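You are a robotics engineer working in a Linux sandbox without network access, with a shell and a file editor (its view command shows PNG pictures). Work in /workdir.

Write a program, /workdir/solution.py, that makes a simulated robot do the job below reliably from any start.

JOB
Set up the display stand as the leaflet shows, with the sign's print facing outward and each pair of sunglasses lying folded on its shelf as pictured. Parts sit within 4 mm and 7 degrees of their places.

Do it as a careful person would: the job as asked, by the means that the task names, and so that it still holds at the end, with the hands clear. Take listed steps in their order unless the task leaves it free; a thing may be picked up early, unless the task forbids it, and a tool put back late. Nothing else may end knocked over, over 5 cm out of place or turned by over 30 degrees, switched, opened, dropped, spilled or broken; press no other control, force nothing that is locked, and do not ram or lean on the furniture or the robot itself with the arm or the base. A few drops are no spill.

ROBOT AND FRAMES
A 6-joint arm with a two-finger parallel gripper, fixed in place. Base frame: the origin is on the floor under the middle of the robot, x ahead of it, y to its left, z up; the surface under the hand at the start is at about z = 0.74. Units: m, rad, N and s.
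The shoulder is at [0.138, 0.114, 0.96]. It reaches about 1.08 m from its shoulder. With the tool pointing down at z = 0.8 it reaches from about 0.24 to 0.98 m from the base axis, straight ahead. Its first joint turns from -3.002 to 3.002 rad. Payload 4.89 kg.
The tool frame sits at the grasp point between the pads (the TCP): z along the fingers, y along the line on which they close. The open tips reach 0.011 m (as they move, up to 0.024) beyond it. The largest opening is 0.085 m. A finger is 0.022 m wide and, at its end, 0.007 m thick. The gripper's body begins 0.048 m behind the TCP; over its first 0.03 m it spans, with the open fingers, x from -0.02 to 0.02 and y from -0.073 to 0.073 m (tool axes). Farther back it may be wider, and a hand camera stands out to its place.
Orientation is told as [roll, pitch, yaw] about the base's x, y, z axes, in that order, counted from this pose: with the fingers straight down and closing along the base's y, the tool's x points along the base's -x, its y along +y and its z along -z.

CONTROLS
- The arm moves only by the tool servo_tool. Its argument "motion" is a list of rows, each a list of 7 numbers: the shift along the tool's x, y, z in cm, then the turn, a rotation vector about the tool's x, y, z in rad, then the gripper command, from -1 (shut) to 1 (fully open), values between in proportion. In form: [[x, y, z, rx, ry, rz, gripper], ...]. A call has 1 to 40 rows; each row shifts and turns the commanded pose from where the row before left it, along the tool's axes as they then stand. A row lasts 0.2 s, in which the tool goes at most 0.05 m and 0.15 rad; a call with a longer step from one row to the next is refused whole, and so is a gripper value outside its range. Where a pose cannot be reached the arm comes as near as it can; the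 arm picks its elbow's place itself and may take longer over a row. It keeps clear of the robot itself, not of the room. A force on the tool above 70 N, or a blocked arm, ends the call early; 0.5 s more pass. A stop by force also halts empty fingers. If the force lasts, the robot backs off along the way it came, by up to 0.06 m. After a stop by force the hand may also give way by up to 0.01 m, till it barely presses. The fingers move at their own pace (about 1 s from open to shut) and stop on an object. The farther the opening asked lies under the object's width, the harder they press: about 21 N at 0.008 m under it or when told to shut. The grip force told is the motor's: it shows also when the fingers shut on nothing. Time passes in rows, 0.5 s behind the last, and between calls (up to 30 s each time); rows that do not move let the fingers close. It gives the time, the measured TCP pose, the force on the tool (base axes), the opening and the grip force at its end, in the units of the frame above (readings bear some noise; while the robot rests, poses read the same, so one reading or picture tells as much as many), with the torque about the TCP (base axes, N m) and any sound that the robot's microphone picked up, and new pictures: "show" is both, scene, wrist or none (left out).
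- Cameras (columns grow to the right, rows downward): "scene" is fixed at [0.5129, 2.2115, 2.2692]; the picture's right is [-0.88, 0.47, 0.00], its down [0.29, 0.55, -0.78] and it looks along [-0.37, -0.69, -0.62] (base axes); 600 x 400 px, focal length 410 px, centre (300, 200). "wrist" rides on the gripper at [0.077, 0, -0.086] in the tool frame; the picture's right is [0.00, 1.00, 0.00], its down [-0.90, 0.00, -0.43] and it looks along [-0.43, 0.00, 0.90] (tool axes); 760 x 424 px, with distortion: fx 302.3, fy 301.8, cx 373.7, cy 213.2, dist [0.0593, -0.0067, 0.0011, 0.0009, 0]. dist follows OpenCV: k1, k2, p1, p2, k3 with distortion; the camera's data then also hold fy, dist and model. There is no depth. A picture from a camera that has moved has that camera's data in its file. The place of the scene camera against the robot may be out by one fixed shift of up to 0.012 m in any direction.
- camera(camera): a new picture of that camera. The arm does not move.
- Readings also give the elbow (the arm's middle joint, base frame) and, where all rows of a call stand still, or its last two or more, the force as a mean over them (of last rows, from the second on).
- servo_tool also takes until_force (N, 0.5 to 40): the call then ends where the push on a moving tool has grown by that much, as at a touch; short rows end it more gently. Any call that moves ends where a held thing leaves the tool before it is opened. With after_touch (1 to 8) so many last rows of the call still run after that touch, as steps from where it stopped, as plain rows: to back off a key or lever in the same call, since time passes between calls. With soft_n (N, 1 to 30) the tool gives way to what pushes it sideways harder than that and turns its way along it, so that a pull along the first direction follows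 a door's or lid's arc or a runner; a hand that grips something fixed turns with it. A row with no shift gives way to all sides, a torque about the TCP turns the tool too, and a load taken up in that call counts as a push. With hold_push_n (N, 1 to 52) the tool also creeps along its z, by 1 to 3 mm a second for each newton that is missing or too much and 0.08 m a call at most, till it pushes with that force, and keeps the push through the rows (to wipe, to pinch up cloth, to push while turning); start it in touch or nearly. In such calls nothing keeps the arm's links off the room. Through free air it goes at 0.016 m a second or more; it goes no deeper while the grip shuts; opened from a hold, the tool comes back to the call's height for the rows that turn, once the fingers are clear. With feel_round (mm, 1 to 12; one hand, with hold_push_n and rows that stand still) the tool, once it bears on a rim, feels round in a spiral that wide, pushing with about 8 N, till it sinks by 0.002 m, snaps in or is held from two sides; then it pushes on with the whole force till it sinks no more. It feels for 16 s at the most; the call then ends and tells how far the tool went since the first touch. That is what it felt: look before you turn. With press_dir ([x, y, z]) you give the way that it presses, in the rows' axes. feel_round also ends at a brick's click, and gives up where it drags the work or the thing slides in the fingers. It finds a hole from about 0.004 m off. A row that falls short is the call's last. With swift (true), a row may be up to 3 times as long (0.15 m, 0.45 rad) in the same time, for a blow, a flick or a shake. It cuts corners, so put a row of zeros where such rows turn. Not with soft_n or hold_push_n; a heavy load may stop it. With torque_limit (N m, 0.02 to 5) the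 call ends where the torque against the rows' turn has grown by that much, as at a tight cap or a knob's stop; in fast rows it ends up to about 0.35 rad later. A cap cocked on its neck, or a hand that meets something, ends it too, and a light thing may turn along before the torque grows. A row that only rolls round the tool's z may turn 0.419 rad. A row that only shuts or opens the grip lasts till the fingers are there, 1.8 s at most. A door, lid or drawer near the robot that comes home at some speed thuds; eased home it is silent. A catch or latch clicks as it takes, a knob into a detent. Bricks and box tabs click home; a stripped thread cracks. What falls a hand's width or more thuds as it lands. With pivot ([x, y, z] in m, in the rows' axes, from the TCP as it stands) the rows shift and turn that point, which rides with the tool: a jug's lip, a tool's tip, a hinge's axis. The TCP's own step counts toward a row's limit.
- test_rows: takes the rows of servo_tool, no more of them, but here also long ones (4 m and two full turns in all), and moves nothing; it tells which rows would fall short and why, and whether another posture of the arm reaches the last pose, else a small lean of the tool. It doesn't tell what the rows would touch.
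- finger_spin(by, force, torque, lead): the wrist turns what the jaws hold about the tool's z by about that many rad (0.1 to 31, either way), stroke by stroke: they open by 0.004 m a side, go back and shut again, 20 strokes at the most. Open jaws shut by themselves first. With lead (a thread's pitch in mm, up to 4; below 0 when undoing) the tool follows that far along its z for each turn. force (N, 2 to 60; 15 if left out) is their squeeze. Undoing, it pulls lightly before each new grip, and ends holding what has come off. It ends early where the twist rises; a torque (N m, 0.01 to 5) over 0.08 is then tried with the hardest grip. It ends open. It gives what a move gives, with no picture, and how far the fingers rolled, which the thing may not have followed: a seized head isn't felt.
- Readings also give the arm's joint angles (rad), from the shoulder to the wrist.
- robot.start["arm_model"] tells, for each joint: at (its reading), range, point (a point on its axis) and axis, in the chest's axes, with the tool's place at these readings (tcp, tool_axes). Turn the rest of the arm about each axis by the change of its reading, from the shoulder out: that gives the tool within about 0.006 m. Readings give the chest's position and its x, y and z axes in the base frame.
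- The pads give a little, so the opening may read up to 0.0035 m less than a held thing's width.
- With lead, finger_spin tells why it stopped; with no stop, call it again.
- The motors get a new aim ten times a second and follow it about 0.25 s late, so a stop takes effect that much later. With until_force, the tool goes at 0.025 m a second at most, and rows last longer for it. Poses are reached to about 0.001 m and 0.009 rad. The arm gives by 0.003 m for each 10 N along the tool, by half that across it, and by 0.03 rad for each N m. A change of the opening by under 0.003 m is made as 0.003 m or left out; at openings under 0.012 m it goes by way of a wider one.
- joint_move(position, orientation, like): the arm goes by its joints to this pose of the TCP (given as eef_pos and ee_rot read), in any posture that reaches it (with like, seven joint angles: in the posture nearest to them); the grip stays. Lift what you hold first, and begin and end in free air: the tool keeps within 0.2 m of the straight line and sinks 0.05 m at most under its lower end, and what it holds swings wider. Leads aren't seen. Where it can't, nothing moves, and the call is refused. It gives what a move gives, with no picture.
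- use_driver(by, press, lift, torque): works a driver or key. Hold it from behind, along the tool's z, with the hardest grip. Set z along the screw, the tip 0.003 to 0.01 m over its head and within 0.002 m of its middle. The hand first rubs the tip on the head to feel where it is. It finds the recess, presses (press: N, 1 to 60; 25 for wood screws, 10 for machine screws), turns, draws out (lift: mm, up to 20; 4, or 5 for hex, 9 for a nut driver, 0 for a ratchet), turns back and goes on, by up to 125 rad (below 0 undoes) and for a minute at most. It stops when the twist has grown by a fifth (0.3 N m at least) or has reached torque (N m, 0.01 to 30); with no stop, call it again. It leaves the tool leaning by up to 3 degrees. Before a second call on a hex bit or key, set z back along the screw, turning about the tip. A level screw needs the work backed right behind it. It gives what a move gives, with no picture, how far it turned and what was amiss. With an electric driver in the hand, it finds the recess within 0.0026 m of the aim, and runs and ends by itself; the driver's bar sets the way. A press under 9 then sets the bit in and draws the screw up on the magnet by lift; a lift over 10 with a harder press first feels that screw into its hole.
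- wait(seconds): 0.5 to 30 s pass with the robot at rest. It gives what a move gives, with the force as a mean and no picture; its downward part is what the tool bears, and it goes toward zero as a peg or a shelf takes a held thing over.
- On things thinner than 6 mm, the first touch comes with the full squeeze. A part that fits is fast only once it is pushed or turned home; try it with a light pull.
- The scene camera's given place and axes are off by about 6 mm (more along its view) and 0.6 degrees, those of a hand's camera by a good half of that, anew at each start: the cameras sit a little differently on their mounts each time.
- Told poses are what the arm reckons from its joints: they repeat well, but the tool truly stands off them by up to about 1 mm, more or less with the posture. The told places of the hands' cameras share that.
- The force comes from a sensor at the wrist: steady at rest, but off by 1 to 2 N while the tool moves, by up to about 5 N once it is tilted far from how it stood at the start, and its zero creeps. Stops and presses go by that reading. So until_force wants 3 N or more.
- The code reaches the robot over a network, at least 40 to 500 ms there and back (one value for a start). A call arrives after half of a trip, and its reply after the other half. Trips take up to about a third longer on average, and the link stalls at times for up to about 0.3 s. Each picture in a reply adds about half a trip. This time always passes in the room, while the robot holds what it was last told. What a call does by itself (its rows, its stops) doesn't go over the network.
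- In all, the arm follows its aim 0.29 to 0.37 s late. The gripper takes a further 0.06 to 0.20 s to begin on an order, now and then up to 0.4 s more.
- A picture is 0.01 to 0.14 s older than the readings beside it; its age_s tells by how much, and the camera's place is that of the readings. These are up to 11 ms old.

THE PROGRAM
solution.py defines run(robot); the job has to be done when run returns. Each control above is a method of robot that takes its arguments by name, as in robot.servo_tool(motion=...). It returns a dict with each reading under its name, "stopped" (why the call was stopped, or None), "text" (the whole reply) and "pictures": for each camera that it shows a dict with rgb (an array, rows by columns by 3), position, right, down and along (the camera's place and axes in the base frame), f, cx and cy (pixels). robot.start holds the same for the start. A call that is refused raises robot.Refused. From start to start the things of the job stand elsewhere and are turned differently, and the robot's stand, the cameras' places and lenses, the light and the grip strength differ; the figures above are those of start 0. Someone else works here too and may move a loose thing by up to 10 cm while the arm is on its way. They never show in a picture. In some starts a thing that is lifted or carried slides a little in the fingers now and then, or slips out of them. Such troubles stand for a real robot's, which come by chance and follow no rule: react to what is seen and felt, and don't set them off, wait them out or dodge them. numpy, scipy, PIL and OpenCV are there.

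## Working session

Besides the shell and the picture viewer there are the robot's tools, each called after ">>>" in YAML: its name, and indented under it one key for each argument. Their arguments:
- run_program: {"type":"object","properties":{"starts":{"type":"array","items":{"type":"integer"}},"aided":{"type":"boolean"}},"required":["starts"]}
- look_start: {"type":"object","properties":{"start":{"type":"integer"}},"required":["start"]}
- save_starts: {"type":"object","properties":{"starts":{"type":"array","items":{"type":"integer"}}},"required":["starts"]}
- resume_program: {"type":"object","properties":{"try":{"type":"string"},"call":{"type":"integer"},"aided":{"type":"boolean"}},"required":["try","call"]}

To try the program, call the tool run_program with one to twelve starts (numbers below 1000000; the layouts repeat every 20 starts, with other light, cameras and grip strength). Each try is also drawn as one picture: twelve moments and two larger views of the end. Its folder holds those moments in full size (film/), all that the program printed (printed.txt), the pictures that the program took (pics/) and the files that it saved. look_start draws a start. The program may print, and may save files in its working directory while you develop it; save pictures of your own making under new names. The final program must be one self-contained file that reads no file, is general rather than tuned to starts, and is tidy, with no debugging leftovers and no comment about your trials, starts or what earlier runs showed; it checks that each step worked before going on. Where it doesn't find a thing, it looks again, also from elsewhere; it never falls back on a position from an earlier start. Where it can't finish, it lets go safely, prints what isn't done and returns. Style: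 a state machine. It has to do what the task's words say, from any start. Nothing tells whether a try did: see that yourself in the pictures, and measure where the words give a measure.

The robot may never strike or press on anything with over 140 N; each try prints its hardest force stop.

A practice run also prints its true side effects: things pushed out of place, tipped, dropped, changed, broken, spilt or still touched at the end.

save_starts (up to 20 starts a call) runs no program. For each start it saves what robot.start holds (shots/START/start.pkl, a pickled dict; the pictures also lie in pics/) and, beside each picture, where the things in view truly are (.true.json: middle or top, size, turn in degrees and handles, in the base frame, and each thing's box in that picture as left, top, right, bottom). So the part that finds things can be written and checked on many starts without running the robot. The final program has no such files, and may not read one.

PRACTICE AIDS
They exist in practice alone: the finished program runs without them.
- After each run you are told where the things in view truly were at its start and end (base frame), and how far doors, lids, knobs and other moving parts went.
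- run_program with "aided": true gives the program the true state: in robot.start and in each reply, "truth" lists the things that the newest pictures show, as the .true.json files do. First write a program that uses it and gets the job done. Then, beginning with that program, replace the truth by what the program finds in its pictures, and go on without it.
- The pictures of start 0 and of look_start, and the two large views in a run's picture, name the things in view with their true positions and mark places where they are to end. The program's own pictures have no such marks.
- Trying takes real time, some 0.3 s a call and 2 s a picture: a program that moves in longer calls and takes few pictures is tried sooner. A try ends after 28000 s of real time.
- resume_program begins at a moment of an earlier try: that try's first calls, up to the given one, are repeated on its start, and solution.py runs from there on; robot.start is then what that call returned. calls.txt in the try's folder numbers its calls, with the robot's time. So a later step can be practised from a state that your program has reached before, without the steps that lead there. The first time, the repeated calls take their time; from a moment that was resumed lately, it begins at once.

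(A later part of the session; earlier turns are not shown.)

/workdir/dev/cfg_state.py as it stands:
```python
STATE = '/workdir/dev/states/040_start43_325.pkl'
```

```bash
cd /workdir && wc -l src/* && cat dev/build.sh && cat dev/rs.sh
```

```text
  167 src/a_geometry.py
  397 src/b_vision.py
  469 src/c_models.py
  138 src/d_arm.py
  745 src/e_job.py
 1916 total
#!/bin/sh
# usage: build.sh [extra dev file]
cd /workdir
python3 - "$@" <<'P'
import glob,sys
txt='\n\n'.join(open(f).read().rstrip('\n')+'\n' for f in sorted(glob.glob('src/*.py')))
open('dev/sol.py','w').write(txt)
open('solution.py','w').write(txt+''.join('\n\n'+open(f).read() for f in sys.argv[1:]))
P
#!/bin/sh
# usage: rs.sh STATE - builds the resume variant
cd /workdir; echo "STATE = '/workdir/dev/states/$1.pkl'" > dev/cfg_state.py; dev/build.sh dev/harness.py dev/cfg_state.py dev/resume.py
```

```bash
cd /workdir && cat src/e_job.py
```

```text
# ---------------------------------------------------------------- the job

class Hand:
    """The room that the hand takes at some opening, as points in the tool's frame."""

    def __init__(self, opening):
        self.fingers = np.concatenate([box.skin(5 * MM) for box in finger_boxes(opening) + [knuckle_box(opening)]])
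        self.body = np.concatenate([box.skin(12 * MM) for box in BODY_BOXES])


def clearance(points, solids):
    """How far the points keep from the solids and the table."""
    near = [box for box in solids if box.distance(points[::1 + len(points) // 300]).min() < 0.08]
    return min([points[:, 2].min() - TABLE] + [box.distance(points).min() for box in near])


class Job:
    """The state machine: each state is a method that gives the next one."""

    def __init__(self, robot):
        self.arm = Arm(robot)
        self.base, self.leaflet = Base(), Leaflet()
        self.trays = [PostTray(), SampleTray()]
        self.posts = [Post(self.base, self.trays[0], size, length)
                      for size, length in (("short", 50), ("medium", 85), ("tall", 120))]
        self.sign = Sign(self.base, self.trays[1])
        self.shelves = [Shelf(post) for post in self.posts]
        self.glasses = [Glasses(shelf, colour, model) for shelf, colour, model in zip(
            self.shelves, ("yellow", "teal", "pink"), (Glasses.SLIM, Glasses.BOLD, Glasses.SLIM))]
        self.parts = self.posts + [self.sign] + self.shelves + self.glasses
        self.part = self.grip = self.twin = self.hold = self.unladen = self.clearings = None
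        self.views, self.snags = [], []
        self.tries, self.hands = Counter(), {}

    def run(self):
        state = self.find_base
        while state:
            try:
                state = state()
            except self.arm.robot.Refused:
                state = self.give_up if self.may_try("refused", 1) else None

    # ------------------------------------------------------------ book-keeping

    def may_try(self, step, limit):
        """Counts a try of a step for the present part, and tells whether it is within the limit."""
        self.tries[step, self.part] += 1
        return self.tries[step, self.part] <= limit

    def hand(self, opening):
        key = round(opening / MM)
        if key not in self.hands:
            self.hands[key] = Hand(key * MM)
        return self.hands[key]

    def solids(self, *but):
        things = [self.base, self.leaflet] + self.trays + self.parts
        return [box for thing in things if thing not in but for box in thing.solids()]

    def columns(self, *but):
        """What is in the way of something that comes down from above."""
        return [box.column() for box in self.solids(self.leaflet, *but)] + self.leaflet.solids()

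    def mounted(self):
        return [part for part in self.parts if part.holder is self.base]

    def due(self):
        """The part of the leaflet's next step."""
        return next((part for part in self.parts if part.holder is not self.base), None)

    def held(self):
        return next((part for part in self.parts if part.holder is self.arm), None)

    def load(self):
        """The held part's boxes in the tool's frame."""
        part = self.held()
        return [box.at(part.local) for box in part.boxes] if part else []

    def holding(self):
        """Whether the fingers stand at the part's width; a rough grip will do for setting it aside."""
        grip, opening = self.grip, self.arm.opening
        if grip.lands is None:
            return -3.5 * MM < opening - grip.width < 2.5 * MM
        return 0.3 * grip.width < opening < grip.opening - 3 * MM

    def goal(self):
        return self.part.alike(self.part.seat())[self.twin]

    def seated(self, part, slack=1.0):
        """Whether a part lies in its place."""
        if part.pose is None or part.support is not self.base and part.support.holder is not self.base:
            return False
        gaps = [gap(part.pose, seat) for seat in part.alike(part.seat())]
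        return any(distance < 3 * MM * slack and angle < 5 * DEG * slack for distance, angle in gaps)

    # ------------------------------------------------------------ planning and moving

    def bulk(self):
        """Points all over the hand and its load, in the tool's frame."""
        hand = self.hand(self.arm.opening)
        load = [box.grown(5 * MM).skin(6 * MM) for box in self.load()]
        return np.concatenate([hand.fingers[::3], hand.body] + load)

    def travel(self, target, speed=0.2):
        """Goes to a pose, up and over whatever is in the way."""
        start, points, solids = self.arm.aim, self.bulk(), self.solids(self.held())
        height = max(start[2, 3], target[2, 3])
        while True:
            rise, over = (shifted(pose, UP * (height - pose[2, 3])) for pose in (start, target))
            swept = [carry(self.arm.confined(pose), points) for pose in between(rise, over, np.linspace(0, 1, 14))]
            room = min(min(clearance(some, solids), some[:, 2].min() - BASE_TOP) for some in swept)
            if height > 1.15 or room > 0.012:
                break
            height += 0.01
        corners = [pose for pose in (rise, over) if min(gap(pose, start)[0], gap(pose, target)[0]) > 2 * MM]
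        return self.arm.move(*corners, target, speed=speed)

    def cost(self, pose, opening, columns):
        """How awkward it is to come straight down to a tool pose; from 20 on it cannot be done."""
        hand, twist, lean, joints = self.hand(opening), posture(pose)[1], np.pi - slant(pose), wrist(pose)[1]
        if (abs(twist) > WRIST_RANGE - 0.5 * lean or lean > 68 * DEG or self.arm.confined(pose) is not pose
                or np.linalg.norm(joints[:, :2], axis=1).min() < BODY_RADIUS or clearance(joints, columns) < 0.06):
            return 100.0
        room = min(clearance(carry(pose, hand.fingers), columns), clearance(carry(pose, hand.body), columns) - 4 * MM)
        return np.interp(room / MM, (-20, -2.5, 0, 5), (60, 20, 3, 0)) + 0.2 * abs(twist)

    def plan(self, part, pose, *but):
        """The cost of the best grip on a part in this pose, that grip, and the seat's twin that goes with it."""
        around, beside = self.columns(part, *but) + self.snags, self.columns(part, part.support, *but)
        way, best = part.way(pose), (np.inf, None, 0)
        for grip in sorted(way.grips, key=lambda grip: grip.cost):
            if grip.cost >= best[0]:
                break
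            no_headway = 4 * min(self.tries["put aside", part], 2) * (grip.lands == way.roll)
            cost, places = grip.cost + no_headway + self.cost(pose @ grip.pose, grip.opening, around), [0]
            if cost < best[0] and grip.lands is None and part is self.due():
                places = [self.cost(seat @ grip.pose, grip.release, beside) for seat in part.alike(part.seat())]
            if cost + min(places) < best[0]:
                best = cost + min(places), grip, int(np.argmin(places))
        return best

    def blocker(self, cost):
        """The loose shelf or pair of sunglasses that does most to make the part's best grip so costly, if any."""
        part = self.part
        near = [other for other in self.shelves + self.glasses if other is not part and other.holder is None
                and other.pose is not None and gap(other.pose, part.pose)[0] < 0.16]
        costs = [self.plan(part, part.pose, other)[0] + 0.2 * self.plan(other, other.pose)[0] for other in near]
        return near[np.argmin(costs)] if near and min(costs) < cost - 3 else None

    def in_the_open(self, part):
        """Whether a part lies on the table or a tray, with room all round to fall over."""
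        lowest = part.heights(part.pose)[0]
        points = np.concatenate([box.grown(0.035).skin(0.01) for box in part.solids()])
        return lowest < TRAY_FLOOR + 4 * MM and clearance(points[points[:, 2] > lowest + 4 * MM], self.columns(part)) > 0

    def way_out(self):
        """The shortest level shift that brings the held part out from under whatever hangs over it."""
        load = np.concatenate([box.grown(-MM).skin(6 * MM) for box in self.part.solids()])
        fingers = carry(self.arm.pose, self.hand(self.arm.opening).fingers)
        solids = self.solids(self.part, self.leaflet)
        over = [box.column() for box in solids if box.corners()[:, 2].min() > load[:, 2].mean()]
        ways = [turn(z=angle * DEG)[:, 0] for angle in range(0, 360, 15)] if clearance(load, over) < 0 else []
        tight = min(0.0, clearance(load, solids)) - MM
        for distance in np.arange(0.008, 0.15, 0.008):
            ways = [way for way in ways if clearance(fingers + way * distance, solids) > 0
                    and clearance(load + way * distance, solids) > tight]
            for way in ways:
                if clearance(load + way * distance, over) > 3 * MM:
                    return way * distance
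        return np.zeros(3)

    def plan_landing(self):
        """A rest for the held part on a bare patch of the table, where it is easy to leave and to take again."""
        part, grip, solids = self.part, self.grip, self.columns(self.part)
        places, room = self.clearings
        room = np.min([room] + [box.distance(places) for box in solids], 0)
        far = np.maximum(np.abs(np.linalg.norm(places[:, :2], axis=1) - 0.6) - 0.14, 0)
        far += 0.6 * np.maximum(np.abs(heading(places.T)) - 65 * DEG, 0)
        flaws = 100 * (0.12 - np.minimum(room, 0.12)) + 50 * far + 3 * np.linalg.norm(places - part.pose[:3, 3], axis=1)
        best, choice = np.inf, None
        for _ in range(4):
            place, flaw = places[flaws.argmin()], flaws.min()
            flaws[np.linalg.norm(places - place, axis=1) < 0.08] += 100
            for rest in part.lying(TABLE, 360, 20, turn(x=(grip.lands or 0) * DEG)):
                rest = shifted(rest, place * [1, 1, 0])
                cost = flaw + max(self.cost(pose, grip.release, solids) for pose in grip.landing(rest, part.local)[::4])
                if cost < best:
                    best, choice = min((best, choice), (cost + self.plan(part, rest)[0], rest), key=lambda c: c[0])
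        return choice

    def set_down(self):
        """Leaves the held part on a bare patch of the table."""
        arm, part = self.arm, self.part
        rest = self.plan_landing()
        path = self.grip.landing(rest, part.local)
        note("landing", part, extra=(np.round(rest[:3, 3], 3), self.grip.lands, len(path)))
        self.travel(shifted(path[0], UP * 0.035), speed=0.15)
        if self.holding():
            arm.move(shifted(path[0], -UP * 0.015), speed=0.012, until_force=3.5)
            note("landed", part, extra=(np.round((arm.pose - path[0])[2, 3] / MM, 1), arm.reading["ft_force"]))
        if self.holding() and len(path) > 1:
            offsets = np.linspace(arm.pose[2, 3] - path[0][2, 3], 0, len(path))
            arm.move(*[shifted(pose, UP * up) for pose, up in zip(path, offsets)][1:], speed=0.025, until_force=15)
            note("laid", part, extra=arm.reading["text"])
        part.put(part.pose if not self.holding() else rest)
        arm.set_opening(self.grip.release)
        arm.rise(0.05, speed=0.05)

    # ------------------------------------------------------------ looking

    def look(self):
        return self.arm.look(self.load())

    def view_from(self, pose):
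        """A picture from this pose, or from as near it as the hand has room and reach."""
        points, solids = self.bulk(), self.solids(self.held())
        pose = self.arm.confined(pose)
        while clearance(carry(pose, points), solids) < 8 * MM and pose[2, 3] < 1.15:
            pose = self.arm.confined(shifted(pose, UP * 0.01))
        self.travel(pose)
        return self.look()

    def overlook(self, side, radius):
        """A picture from high over a place on the table."""
        return self.view_from(viewpoint(turn(z=side) @ [radius, 0, TABLE], 0.49, side, 15 * DEG))

    def sweep(self):
        """Pictures of the table on both sides of the base."""
        sides = heading(self.base.pose[:3, 3]) + np.linspace(-40, 40, 7) * DEG
        return [self.overlook(side, radius) for side, radius in zip(sides, (0.68, 0.57) * 4)]

    def look_round(self, spot, distance=0.32):
        """Pictures of one place from four sides."""
        return [self.view_from(viewpoint(spot, distance, heading(spot) + yaw * DEG, tilt * DEG))
                for yaw, tilt in ((80, 22), (0, 25), (0, 0), (-80, 22))]

    def refit(self, part, views, leeway, pose=None, **options):
        """Fits a part; others may hide its edges, and so may the block that a post or the sign stands in."""
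        pose, held = part.pose if pose is None else pose, part.holder is self.arm
        blocks = [box.grown(1.5 * MM) for box in self.solids(part, self.base, self.leaflet, self.held(), *self.trays)]
        if part.tray and not held and slant(pose) < 20 * DEG:
            foot = np.array([*pose[:2, 3], TRAY_FLOOR])
            if part.tray.pose is None or min(box.distance(foot) for box in self.base.solids() + part.tray.solids()) < MM:
                blocks.append(Box([-0.06, -0.06, 0], [0.06, 0.06, BASE_TOP + MM], frame(foot * [1, 1, 0])))
        way = part if held else part.way(pose)
        fit = fit_pose(way.edges, pose, views, leeway, blocks, way.screens, held=held, **options)
        fit.quality, fit.latest = min(fit.quality / way.par, 1), min(fit.latest / way.par, 1)
        return fit

    def refit_loose(self, part, views, pose=None, share=1.0):
        """Fits a loose part with a share of its play; it is taken to lie flat unless it plainly leans."""
        pose = part.pose if pose is None else pose
        way = part.way(pose)
        leans = pose[2, :3] @ way.lean[2] < np.cos(3 * DEG)
        play = np.maximum(way.play, leans * np.array([0, 0, 3, 5, 5, 0])) * share
        rolls = (0, -30, 30) if part in self.posts and way is not part else (0,)
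        fit = max((self.refit(part, views, play, pose @ frame(rot=turn(z=roll * DEG)), axes=pose[:3, :3] @ way.lean.T)
                   for roll in rolls), key=lambda fit: fit.quality)
        lean = np.cross(fit.pose[:3, :3] @ way.lean[2], UP)
        if 0.01 * DEG < np.linalg.norm(lean) < 10 * DEG:
            flat = self.refit(part, views, play * (0.5, 0.5, 0.5, 0, 0, 0.5), swung(fit.pose, fit.pose[:3, 3], lean))
            fit = flat if np.linalg.norm(lean) < 3 * DEG or flat.quality > fit.quality - 0.08 else fit
        fit.pose = part.corrected(min(part.alike(fit.pose), key=lambda twin: gap(pose, twin)[1]), views)
        return fit

    def refit_held(self, view):
        """Finds how the part lies between the fingers; it is taken to have slid only where the picture says so.

        A post shows too few ends for that, so its slide is left to the touch on the base.
        """
        part, tool = self.part, self.arm.pose
        options = {"axes": tool[:3, :3], "about": carry(tool, UP * 5 * MM)}
        fit = self.refit(part, [view], part.slack, tool @ self.hold, **options)
< truncated lines 274-430 >
...base.put(fit.pose)
        fit = self.refit(self.leaflet, views, (8, 8, 0.5, 0, 0, 2))
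        note("leaflet", self.leaflet, fit)
        self.leaflet.put(fit.pose if fit.quality > 0.5 else self.leaflet.pose)
        chart = Chart(views, base.pose[:3, 3], 0.55, 4 * MM)
        self.clearings = chart.clearings(TABLE)
        self.take_stock(chart)
        places, room = self.clearings
        middles = [thing.pose[:2, 3] for thing in [base] + self.parts if thing.pose is not None]
        self.arm.keep_within([places[room > 0.012, :2]], middles + [np.zeros(2)], 0.29)
        return self.choose

    def survey(self):
        """Looks over the whole table again."""
        if not self.may_try("survey", 3):
            return self.give_up
        self.arm.set_opening(MAX_OPENING)
        views = self.sweep()
        self.locate_stand(views)
        self.take_stock(Chart(views, self.base.pose[:3, 3], 0.55, 4 * MM))
        return self.choose

    def seek(self):
        """Looks for the part round the place where it last was."""
        if not self.may_try("seek", 12):
            return self.give_up
        spot = np.array([*self.part.last[:2, 3], BASE_TOP])
        self.snags = []
        self.travel(shifted(self.arm.aim, UP * 0.04))
        self.arm.set_opening(MAX_OPENING)
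        views = self.look_round(spot)
        self.part.put(None)
        if gap(frame(spot), self.base.pose)[0] < 0.2:
            self.locate_stand(views)
        self.take_stock(Chart(views, spot, 0.16, 3 * MM))
        return self.choose

    # ------------------------------------------------------------ states: one part after the other

    def choose(self):
        """Takes up the leaflet's next step."""
        for part in self.parts:
            if part.holder is None and self.seated(part, 1 + 0.3 * (self.tries["insert", part] > 2)):
                part.put(part.pose, self.base)
        part = self.due()
        if part is not self.part:
            self.part, self.snags = part, []
        if part is None:
            return self.inspect
        if part in self.shelves and not self.tries["approach", part]:
            self.deal_shelves()
        return self.survey if part.pose is None else self.approach

    def deal_shelves(self):
        """The shelves are all alike: the next one is the one that is easiest to take."""
        waiting = [shelf for shelf in self.shelves if shelf.holder is None]
        found = [shelf.pose for shelf in waiting if shelf.pose is not None]

        def deal(first):
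            for shelf, pose in zip(waiting, found[first:] + found[:first] + [None] * len(waiting)):
                shelf.put(pose)
            return self.plan(self.part, self.part.pose)[0]

        if found:
            deal(min(range(len(found)), key=deal))

    def approach(self):
        """Looks at the part from one side of its grip and from just above it."""
        if not self.may_try("approach", 16):
            return self.give_up
        part = self.part
        cost, self.grip, self.twin = self.plan(part, part.pose)
        note("plan", part, extra="%s %.1f" % (self.grip.lands, cost))
        if part.way(part.pose).on_edge and (
                self.in_the_open(part) or self.tries["nudge", part] < self.tries["put aside", part] + 2 * (cost > 20)):
            return self.nudge
        if cost > 16 and part is self.due() and self.may_try("clear", 6):
            self.part = self.blocker(cost) or part
            if self.part is not part:
                note("blocker", self.part)
                return self.approach
        if cost > 20 + 5 * min(self.tries["hemmed in", part], 3):
            return self.seek if self.may_try("hemmed in", 4) else self.give_up
        self.arm.set_opening(self.grip.opening)
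        self.views = []
        for aside, above, share in ((0.06, 0.06, (1, 1, 0.2, 0.2, 0.2, 1)), (0, 0.012, 1)):
            pick = part.pose @ self.grip.pose
            tips = carry(pick, self.hand(self.grip.opening).fingers)[:, 2].min()
            lift, solids, points = part.heights(part.pose)[1] + above - tips, self.solids(), self.bulk()
            poses = [pick @ frame([0, side, -lift]) for side in (aside, -aside)] if aside else [shifted(pick, UP * lift)]
            pose = max(poses, key=lambda pose: clearance(carry(pose, points), solids))
            self.views.append(self.view_from(pose))
            fit = self.refit_loose(part, self.views, share=share)
            note("near", part, fit)
            if fit.latest < part.way(fit.pose).proof:
                return self.seek
            turned = gap(part.pose, fit.pose)[1]
            part.put(fit.pose)
            if turned > 25 * DEG:
                return self.approach
        return self.grasp

    def grasp(self):
        """Comes down round the part, shuts the fingers and lifts it out."""
        arm, part, grip = self.arm, self.part, self.grip
        pick, unladen = part.pose @ grip.pose, arm.weight
        above = shifted(pick, UP * (arm.aim[2, 3] - pick[2, 3]))
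        if not arm.move(above, pick, speed=0.025, until_force=5) and gap(arm.pose, pick)[0] > 2.5 * MM:
            note("bumped", part, extra=arm.reading["text"])
            return self.back_off
        self.views.append(self.look())
        fit, proof = self.refit_loose(part, self.views, share=0.4), part.way(part.pose).proof
        if fit.latest < proof:
            fit = self.refit_loose(part, self.views)
        self.unladen = max(unladen, arm.weight)
        note("between", part, fit)
        if fit.latest < proof or gap(part.pose, fit.pose)[1] > 25 * DEG:
            return self.back_off
        part.put(fit.pose)
        distance, angle = gap(pick, part.pose @ grip.pose)
        if distance > 0.7 * MM or angle > DEG:
            arm.move(part.pose @ grip.pose, speed=0.02, until_force=5)
        arm.set_opening(0)
        note("gripped", part, extra=(arm.opening, arm.reading["finger_force"], arm.reading["ft_force"]))
        if not self.holding():
            arm.set_opening(grip.opening)
            return self.back_off
        self.hold = grip.squared(inverse(arm.pose) @ part.pose)
        return self.lift

    def lift(self):
        """Lifts the part out, unless it pulls on something."""
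        arm, part, start = self.arm, self.part, self.arm.aim
        part.put(arm.pose @ self.hold, arm)
        for height, speed in ((6 * MM, 0.02), (0.028, 0.04)):
            arm.rise(height, speed=speed)
            if not self.holding():
                return self.lost
            if arm.weight - self.unladen > 3.2:
                note("STUCK", part, extra=arm.weight - self.unladen)
                arm.move(shifted(arm.aim, UP * (start[2, 3] - arm.aim[2, 3])), speed=0.02, until_force=12)
                part.put(part.pose)
                arm.set_opening(self.grip.opening)
                return self.seek
            aside = self.way_out()
            if aside.any():
                note("way out", part, extra=aside)
                arm.move(shifted(arm.aim, aside), speed=0.02, until_force=6)
        if self.grip.lands is not None or part is not self.due():
            return self.put_aside
        return self.bring if self.refit_held(self.look()) or not self.may_try("doubt", 1) else self.put_aside

    def back_off(self):
        """Leaves a grip that did not work, and keeps the fingertips away from that place."""
        arm = self.arm
        self.snags += [Box(tip.low + UP * 0.035, tip.high, arm.pose).column()
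                       for tip in finger_boxes(arm.opening)[::4]]
        arm.rise(0.05, speed=0.05)
        return self.approach

    def bring(self):
        """Carries the part to just beside its seat and looks at both."""
        if not self.may_try("bring", 14):
            return self.give_up
        part = self.part
        stand, goal = self.base.pose, self.goal()
        aside = unit((goal @ inverse(part.local))[:3, 0] * [1, 1, 0]) * -0.016
        arrived = self.travel(shifted(goal, UP * (part.depth + 0.025) + aside) @ inverse(part.local), speed=0.15)
        if not self.holding():
            return self.lost
        if not arrived:
            self.arm.rise(0.04)
            return self.find_stand
        view = self.look()
        if not self.refit_held(view) and self.may_try("doubt", 2):
            return self.put_aside
        view.load = [box.at(view.tool).grown(2 * MM) for box in self.load()]
        if not self.refit_stand([view]) and self.may_try("find stand", 2):
            return self.find_stand
        if gap(stand, self.base.pose)[0] > 4 * MM:
            return self.bring
        return self.touch_down if part.support is self.base else self.insert

    def find_stand(self):
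        """Looks for the stand from farther away, with the part still in the hand."""
        views = self.look_round(self.base.pose[:3, 3], 0.42)
        if not self.holding():
            return self.lost
        return self.bring if self.locate_stand(views) else self.put_aside

    def touch_down(self):
        """Stands a post or the sign on the base: the touch tells how far it sticks out, the picture how it leans."""
        arm, part = self.arm, self.part
        top = self.base.heights(self.base.pose)[1]
        arm.rise(top - part.heights(part.pose)[0] - 0.015, speed=0.012, until_force=4)
        if not self.holding():
            return self.lost
        view = self.look()
        touching = shifted(part.pose, UP * (top - part.heights(part.pose)[0]))
        fit = self.refit(part, [view], (0.5, 0.5, 0.3, 0.5, 1.5, 1), touching,
                         axes=view.tool[:3, :3], about=carry(view.tool, UP * 5 * MM))
        note("touch", part, fit, view.tool)
        part.put(fit.pose if fit.quality > 0.6 else touching, arm)
        self.hold = part.local
        self.refit_stand([view])
        arm.rise(4 * MM, speed=0.02)
        return self.insert

    def insert(self):
        """Lowers the part into its seat by feel."""
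        arm, part = self.arm, self.part
        if not self.may_try("insert", 8):
            return self.give_up
        home = self.goal() @ inverse(part.local)
        over = shifted(home, UP * (part.depth + 4 * MM))
        arm.move(shifted(over, UP * max(0.0, arm.aim[2, 3] - over[2, 3])), over, speed=0.025, until_force=6)
        short, felt = np.inf, not part.depth
        for _ in range(6):
            before = short
            beyond, force = (6 * MM, 9) if part.depth else (0.5 * MM, 4)
            arm.move(shifted(home, -UP * beyond), speed=0.008, until_force=force)
            if not self.holding():
                return self.lost
            short = arm.pose[2, 3] - home[2, 3]
            note("down", part, extra=(np.float64(round(short / MM, 1)), arm.reading["ft_force"], bool(arm.reading["stopped"])))
            if short < 2.5 * MM or before - short < MM and (felt or short < part.depth / 2):
                break
            if before - short < MM:
                felt = True
                arm.send([np.zeros(6)] * 4, hold_push_n=10, feel_round=3, press_dir=(-arm.aim[2, :3]).tolist())
                note("felt", part, extra=(arm.reading.get("the tool went since the first touch"), bool(arm.reading["stopped"])))
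                home[:2, 3] = arm.pose[:2, 3]
        missed = short < -4.5 * MM and not arm.reading["stopped"]
        if short < max(part.depth / 2, 6 * MM) and not missed:
            return self.release
        arm.rise(0.025, speed=0.04)
        return self.bring if self.tries["insert", part] % 2 else self.put_aside

    def release(self):
        """Lets go, draws back and looks at how the part sits."""
        arm, part = self.arm, self.part
        part.put(part.pose)
        arm.set_opening(self.grip.release)
        arm.rise(0.085)
        view = self.look()
        self.refit_stand([view])
        goal = self.goal()
        if isinstance(part, Post):
            foot = carry(goal, UP * (10 - part.top) * MM)
            fit = self.refit(part, [view], (0.3, 0.3, 1, 1.5, 1.5, 2), goal, about=foot)
        else:
            fit = self.refit(part, [view], (2, 2, 1, 1.5, 1.5, 2), goal)
        note("placed", part, fit, goal, old=goal)
        part.put(fit.pose)
        return self.choose if fit.quality > 0.65 and self.seated(part) else self.seek

    # ------------------------------------------------------------ states: mishaps and the end

    def lost(self):
        """The part has left the fingers."""
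        note("LOST", self.part, extra=self.arm.reading["text"])
        self.part.put(frame([*self.part.pose[:2, 3], TABLE], self.part.pose[:3, :3]))
        return self.seek

    def put_aside(self):
        """Sets the held part down to take it afresh; a fallen one is turned towards upright on the way."""
        self.tries["put aside", self.part] += 1
        self.set_down()
        return self.seek

    def nudge(self):
        """Tips a part that stands on its edge: pushes its top towards its underside, and follows it down."""
        arm, part, opening = self.arm, self.part, 0.06
        self.tries["nudge", part] += 1
        corners = np.concatenate([box.corners() for box in part.solids()])
        way = -unit(part.pose[:3, 2] * [1, 1, 0])
        along = (corners - part.pose[:3, 3]) @ way
        middle = part.pose[:3, 3] * [1, 1, 0] + UP * (corners[:, 2].max() + tip_reach(opening))
        rot = min((turn(z=heading(side * way)) @ FINGERS_DOWN for side in (1, -1)),
                  key=lambda rot: abs(posture(frame(middle, rot))[1]))
        start = frame(middle + way * (along.min() - 0.018) - UP * 5 * MM, rot)
        end = frame(middle + way * (along.max() + 0.018) - UP * 0.018, rot)
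        self.travel(shifted(start, UP * 0.04))
        arm.set_opening(opening)
        arm.move(start, end, speed=0.02, until_force=6)
        note("nudged", part, extra=arm.reading["text"])
        return self.seek

    def inspect(self):
        """Looks the finished stand over; whatever is not in its place is taken up again."""
        self.arm.set_opening(MAX_OPENING)
        views = self.look_round(self.base.pose[:3, 3] + UP * 0.07)
        self.locate_stand(views)
        for part in self.shelves + self.glasses:
            fit = self.refit(part, views, (2, 2, 0.1, 0.1, 0.1, 2))
            note("final", part, fit, part.seat(), old=min(part.alike(part.seat()), key=lambda s: gap(s, fit.pose)[1]))
            part.put(fit.pose, self.base)
            if fit.quality < 0.5 or not self.seated(part, 1.3):
                self.part = part
                part.put(part.pose)
                return self.seek
        return self.park

    def give_up(self):
        if self.held():
            self.set_down()
        print("Not done:", ", ".join(part.name for part in self.parts if part.holder is not self.base))
        return self.park

    def park(self):
        """Lifts the hand clear of everything."""
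        self.arm.rise(max(0.0, 1.05 - self.arm.aim[2, 3]))


def run(robot):
    Job(robot).run()
```

```bash
cd /workdir && sed -n 268,435p src/e_job.py
```

```text
        A post shows too few ends for that, so its slide is left to the touch on the base.
        """
        part, tool = self.part, self.arm.pose
        options = {"axes": tool[:3, :3], "about": carry(tool, UP * 5 * MM)}
        fit = self.refit(part, [view], part.slack, tool @ self.hold, **options)
        note("held", part, fit, tool, old=tool @ self.hold)
        if fit.quality < 0.8 and part not in self.posts:
            slim = part is self.sign
            starts = [shifted(tool @ frame(rot=turn(y=pitch * DEG)) @ self.hold, -UP * drop * MM)
                      for drop in (0, 10, 20) for pitch in ((0,) if slim else (0, -10, 10, -20, 20))]
            leeway = np.maximum(part.slack, (0, 0, 5, 0, 0, 0) if slim else (3, 0, 5, 0, 6, 0))
            slid = max((self.refit(part, [view], leeway, pose, **options) for pose in starts), key=lambda f: f.quality)
            note("  wide", part, slid, tool, old=tool @ self.hold)
            if slid.quality > max(fit.quality + 0.15, 0.7):
                fit, self.hold = slid, inverse(tool) @ slid.pose
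        if fit.quality > 0.5:
            part.put(fit.pose, self.arm)
        return fit.quality > part.proof - 0.1

    def refit_stand(self, views, pose=None, leeway=(3, 3, 0.3, 0, 0, 2)):
        """Fits the base together with what is mounted on it."""
        base, mounted = self.base, self.mounted()
        edges = sum((part.edges.at(part.local) for part in mounted), base.edges)
        own = [box.at(part.local) for part in mounted for box in part.boxes[:1 if part in self.glasses else None]]
        own = [box.grown(-0.7 * MM) for box in own + base.boxes]
        blocks = [box.grown(2 * MM) for box in self.solids(base, self.leaflet, self.held(), *self.trays, *mounted)]
        for edges in (edges, base.edges):
            fit = fit_pose(edges, base.pose if pose is None else pose, views, leeway, blocks, own)
            note("stand", base, fit)
            if fit.quality > (0.5 if gap(fit.pose, base.pose)[0] < 2 * MM else 0.65):
                base.put(fit.pose)
                return True
        return False

    def locate_stand(self, views):
        """Fits the stand where it was, or else where these views show it."""
        if self.refit_stand(views):
            return True
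        marks = self.base.marks + [(part.marks[0][0], carry(part.local, part.marks[0][1])) for part in self.mounted()]
        places = Chart(views, self.base.pose[:3, 3], 0.2, 4 * MM).search(marks, self.base.rests, 4)
        return any(self.refit_stand(views, pose, (6, 6, 0.5, 0, 0, 4)) for _, pose in places)

    def locate_tray(self, tray, views):
        """Fits a tray where it was, or else round a part that stands in it."""
        fit = Fit(None) if tray.pose is None else self.refit(tray, views, (2, 2, 0.3, 0, 0, 1))
        for part in self.parts:
            doubted = fit.quality < 0.6 and (tray.pose is None or fit.shown > 0.3)
            if doubted and part.tray is tray and part.holder is None and part.pose is not None:
                place = part.pose[:3, 3] * [1, 1, 0] + UP * (TABLE + part.home[2, 3])
                poses = [frame(place, turn(z=angle * DEG)) @ inverse(part.home) for angle in range(0, 360, 10)]
                fit = max((self.refit(tray, views[:7], (2, 2, 0.3, 0, 0, 3), pose, about=place) for pose in poses),
                          key=lambda fit: fit.quality * min(fit.shown, 0.5))
                note("found", tray, fit)
        if fit.quality >= 0.6 and fit.shown > 0.15:
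            tray.put(fit.pose)

    def guesses(self, part):
        """How a loose part may lie, in rounds from likely to odd: as laid out, flat on something, leaning."""
        yield [(part, part.rests, (1.2, 1.2, 0.2, 0, 0, 1))]
        floors = [TRAY_FLOOR + 12 * MM, TABLE + 3 * MM, BASE_TOP]
        floors += [shelf.heights(shelf.pose)[1] for shelf in self.shelves if shelf.holder is self.base]
        ways = [part, *part.falls]
        yield [(way, [rest for floor in floors for rest in part.lying(floor, 360, 6, way.lean)], 1.2) for way in ways]
        leans = [turn(*axis * angle * DEG) for axis in np.eye(3)[:2] for angle in (-40, -25, -12, 12, 25, 40)]
        yield [(way, [rest for lean in leans for floor in floors[1:] for rest in
                      part.lying(floor, 360, 8, lean @ way.lean)], 1.5) for way in ways]

    def locate(self, part, chart):
        """Searches a chart for a loose part, which is likelier near its last place and may lie in any way."""
        alike = [box for other in self.parts if type(other) is type(part) in (Post, Shelf) for box in other.solids()]
        known = self.solids(self.leaflet) + [box.at(self.leaflet.pose) for box in self.leaflet.strips]
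        chart.ignore([(box.corners()[:, 2].max(), box) for box in known] + [(2, box.grown(2 * MM)) for box in alike])

        def merit(fit):
            far = 0 if part.last is None else ramp(gap(fit.pose, part.last)[0], 0.12, 0.4)
            within = np.linalg.norm(fit.pose[:2, 3]) < 1.02
            core = carry(fit.pose, part.boxes[0].grown(-2 * MM).skin(6 * MM))
            apart = sum((box.distance(core) < 0).mean() for box in alike) < 0.3
            return chart.rate(part.way(fit.pose).marks, fit.pose) * fit.quality * (1 - 0.25 * far) * within * apart

        best, found, expected = 0.35 if self.tries["seek", part] or self.tries["survey", part] else 0.45, None, []
        if self.tries["insert", part]:
            expected = [(part.seat(), 0.62)]
        elif not self.tries["bring", part] and part.tray and part.tray.pose is not None:
            expected = [(part.tray.pose @ part.home, 0.5)]
        for pose, proof in expected:
            fit = self.refit_loose(part, chart.views, pose, 0.6)
            best, found = (max(fit.quality, 0.62), fit) if fit.quality > proof else (best, None)
        for number, guesses in enumerate(self.guesses(part)):
            if found and number and not self.tries["approach", part] or best > 0.68 and number > 1:
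                break
            for way, rests, share in guesses:
                for score, pose in chart.search(way.marks, rests, 4):
                    for angle in ((0, 30, 60) if way in self.posts else (0,)) if score > max(best - 0.1, 0.52) else ():
                        fit = self.refit_loose(part, chart.views, pose @ frame(rot=turn(z=angle * DEG)), share)
                        if merit(fit) > best + 0.015 * number:
                            best, found = merit(fit), fit
        if found:
            part.put(found.pose)
            note("found", part, found, extra="merit %.2f slant %.0f" % (best, slant(found.pose) / DEG))

    def take_stock(self, chart):
        """Finds the loose parts that a chart covers or that are missing, and then the trays."""
        loose = [part for part in self.glasses + self.shelves + [self.sign] + self.posts[::-1]
                 if part.holder is None and (part.last is None or chart.covers(part.last))]
        for part in loose:
            if part.pose is not None:
                fit = self.refit_loose(part, chart.views)
                part.put(fit.pose if fit.quality > 0.65 else part.pose if fit.shown < 0.3 else None)
        for part in loose:
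            if part.pose is None:
                self.locate(part, chart)
            if part.tray and part.tray.pose is None:
                self.locate_tray(part.tray, chart.views)
                if part.pose is not None:
                    part.put(part.corrected(part.pose, chart.views))
        for tray in self.trays:
            if tray.pose is not None and chart.covers(tray.pose, 0.1):
                self.locate_tray(tray, chart.views)

    # ------------------------------------------------------------ states: getting to know the table

    def find_base(self):
        """Looks down on the table ahead and to both sides until the base shows."""
        base, ahead, views = self.base, heading(self.arm.pose[:3, 3]), []
        self.arm.rise(max(0.0, 1.1 - self.arm.pose[2, 3]))
        for radius, sides in ((0.57, (0, -40, 40)), (0.72, (0, -40, 40)), (0.57, (70, -70))):
            for side in sides:
                views.append(self.overlook(ahead + side * DEG, radius))
                self.arm.camera.balance(views)
                chart = Chart(views[-1:], views[-1].eye, 0.55, 4 * MM)
                for _, pose in chart.search(base.marks, base.rests, 4):
                    fit = self.refit(base, chart.views, (10, 10, 6, 0.5, 0.5, 4), pose)
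                    note("base?", base, fit, old=pose)
                    if fit.quality > 0.8 and fit.shown > 0.5:
                        base.put(fit.pose)
                        return self.learn_camera
        return self.give_up

    def learn_camera(self):
        """Surveys the table, then learns the camera's seat from views all round the base."""
        if not self.may_try("learn", 3):
            return self.give_up
        camera, base = self.arm.camera, self.base
        camera.mount = CAMERA_MOUNT
        views = self.sweep()
        camera.balance(views)
        chart = Chart(views, base.pose[:3, 3], 0.55, 4 * MM)
        self.leaflet.put(chart.search(self.leaflet.marks, self.leaflet.rests, 1)[0][1])
        base.put(chart.search(base.marks, base.rests, 1)[0][1])
        top = carry(base.pose, UP * base.TOP * MM)
        for yaw, tilt, distance in ((90, 25, 0.27), (0, 30, 0.25), (0, 0, 0.3), (-90, 25, 0.27), (-160, 10, 0.27)):
            views.append(self.view_from(viewpoint(top, distance, heading(top) + yaw * DEG, tilt * DEG)))
        fits = [self.refit(base, [view], (10, 10, 6, 0.5, 0.5, 4)) for view in views]
        good = [i for i, fit in enumerate(fits) if fit.quality > 0.7 and fit.shown > 0.4]
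        if len(views) - 5 not in good[-5:-4]:
            return self.learn_camera
        fit = calibrate(camera, base.edges, [views[i] for i in good], [fits[i].pose for i in good])
        note("calibrated", base, fit)
        if fit.quality < 0.7:
            return self.learn_camera
        base.put(fit.pose)
        fit = self.refit(self.leaflet, views, (8, 8, 0.5, 0, 0, 2))
        note("leaflet", self.leaflet, fit)
        self.leaflet.put(fit.pose if fit.quality > 0.5 else self.leaflet.pose)
        chart = Chart(views, base.pose[:3, 3], 0.55, 4 * MM)
        self.clearings = chart.clearings(TABLE)
```

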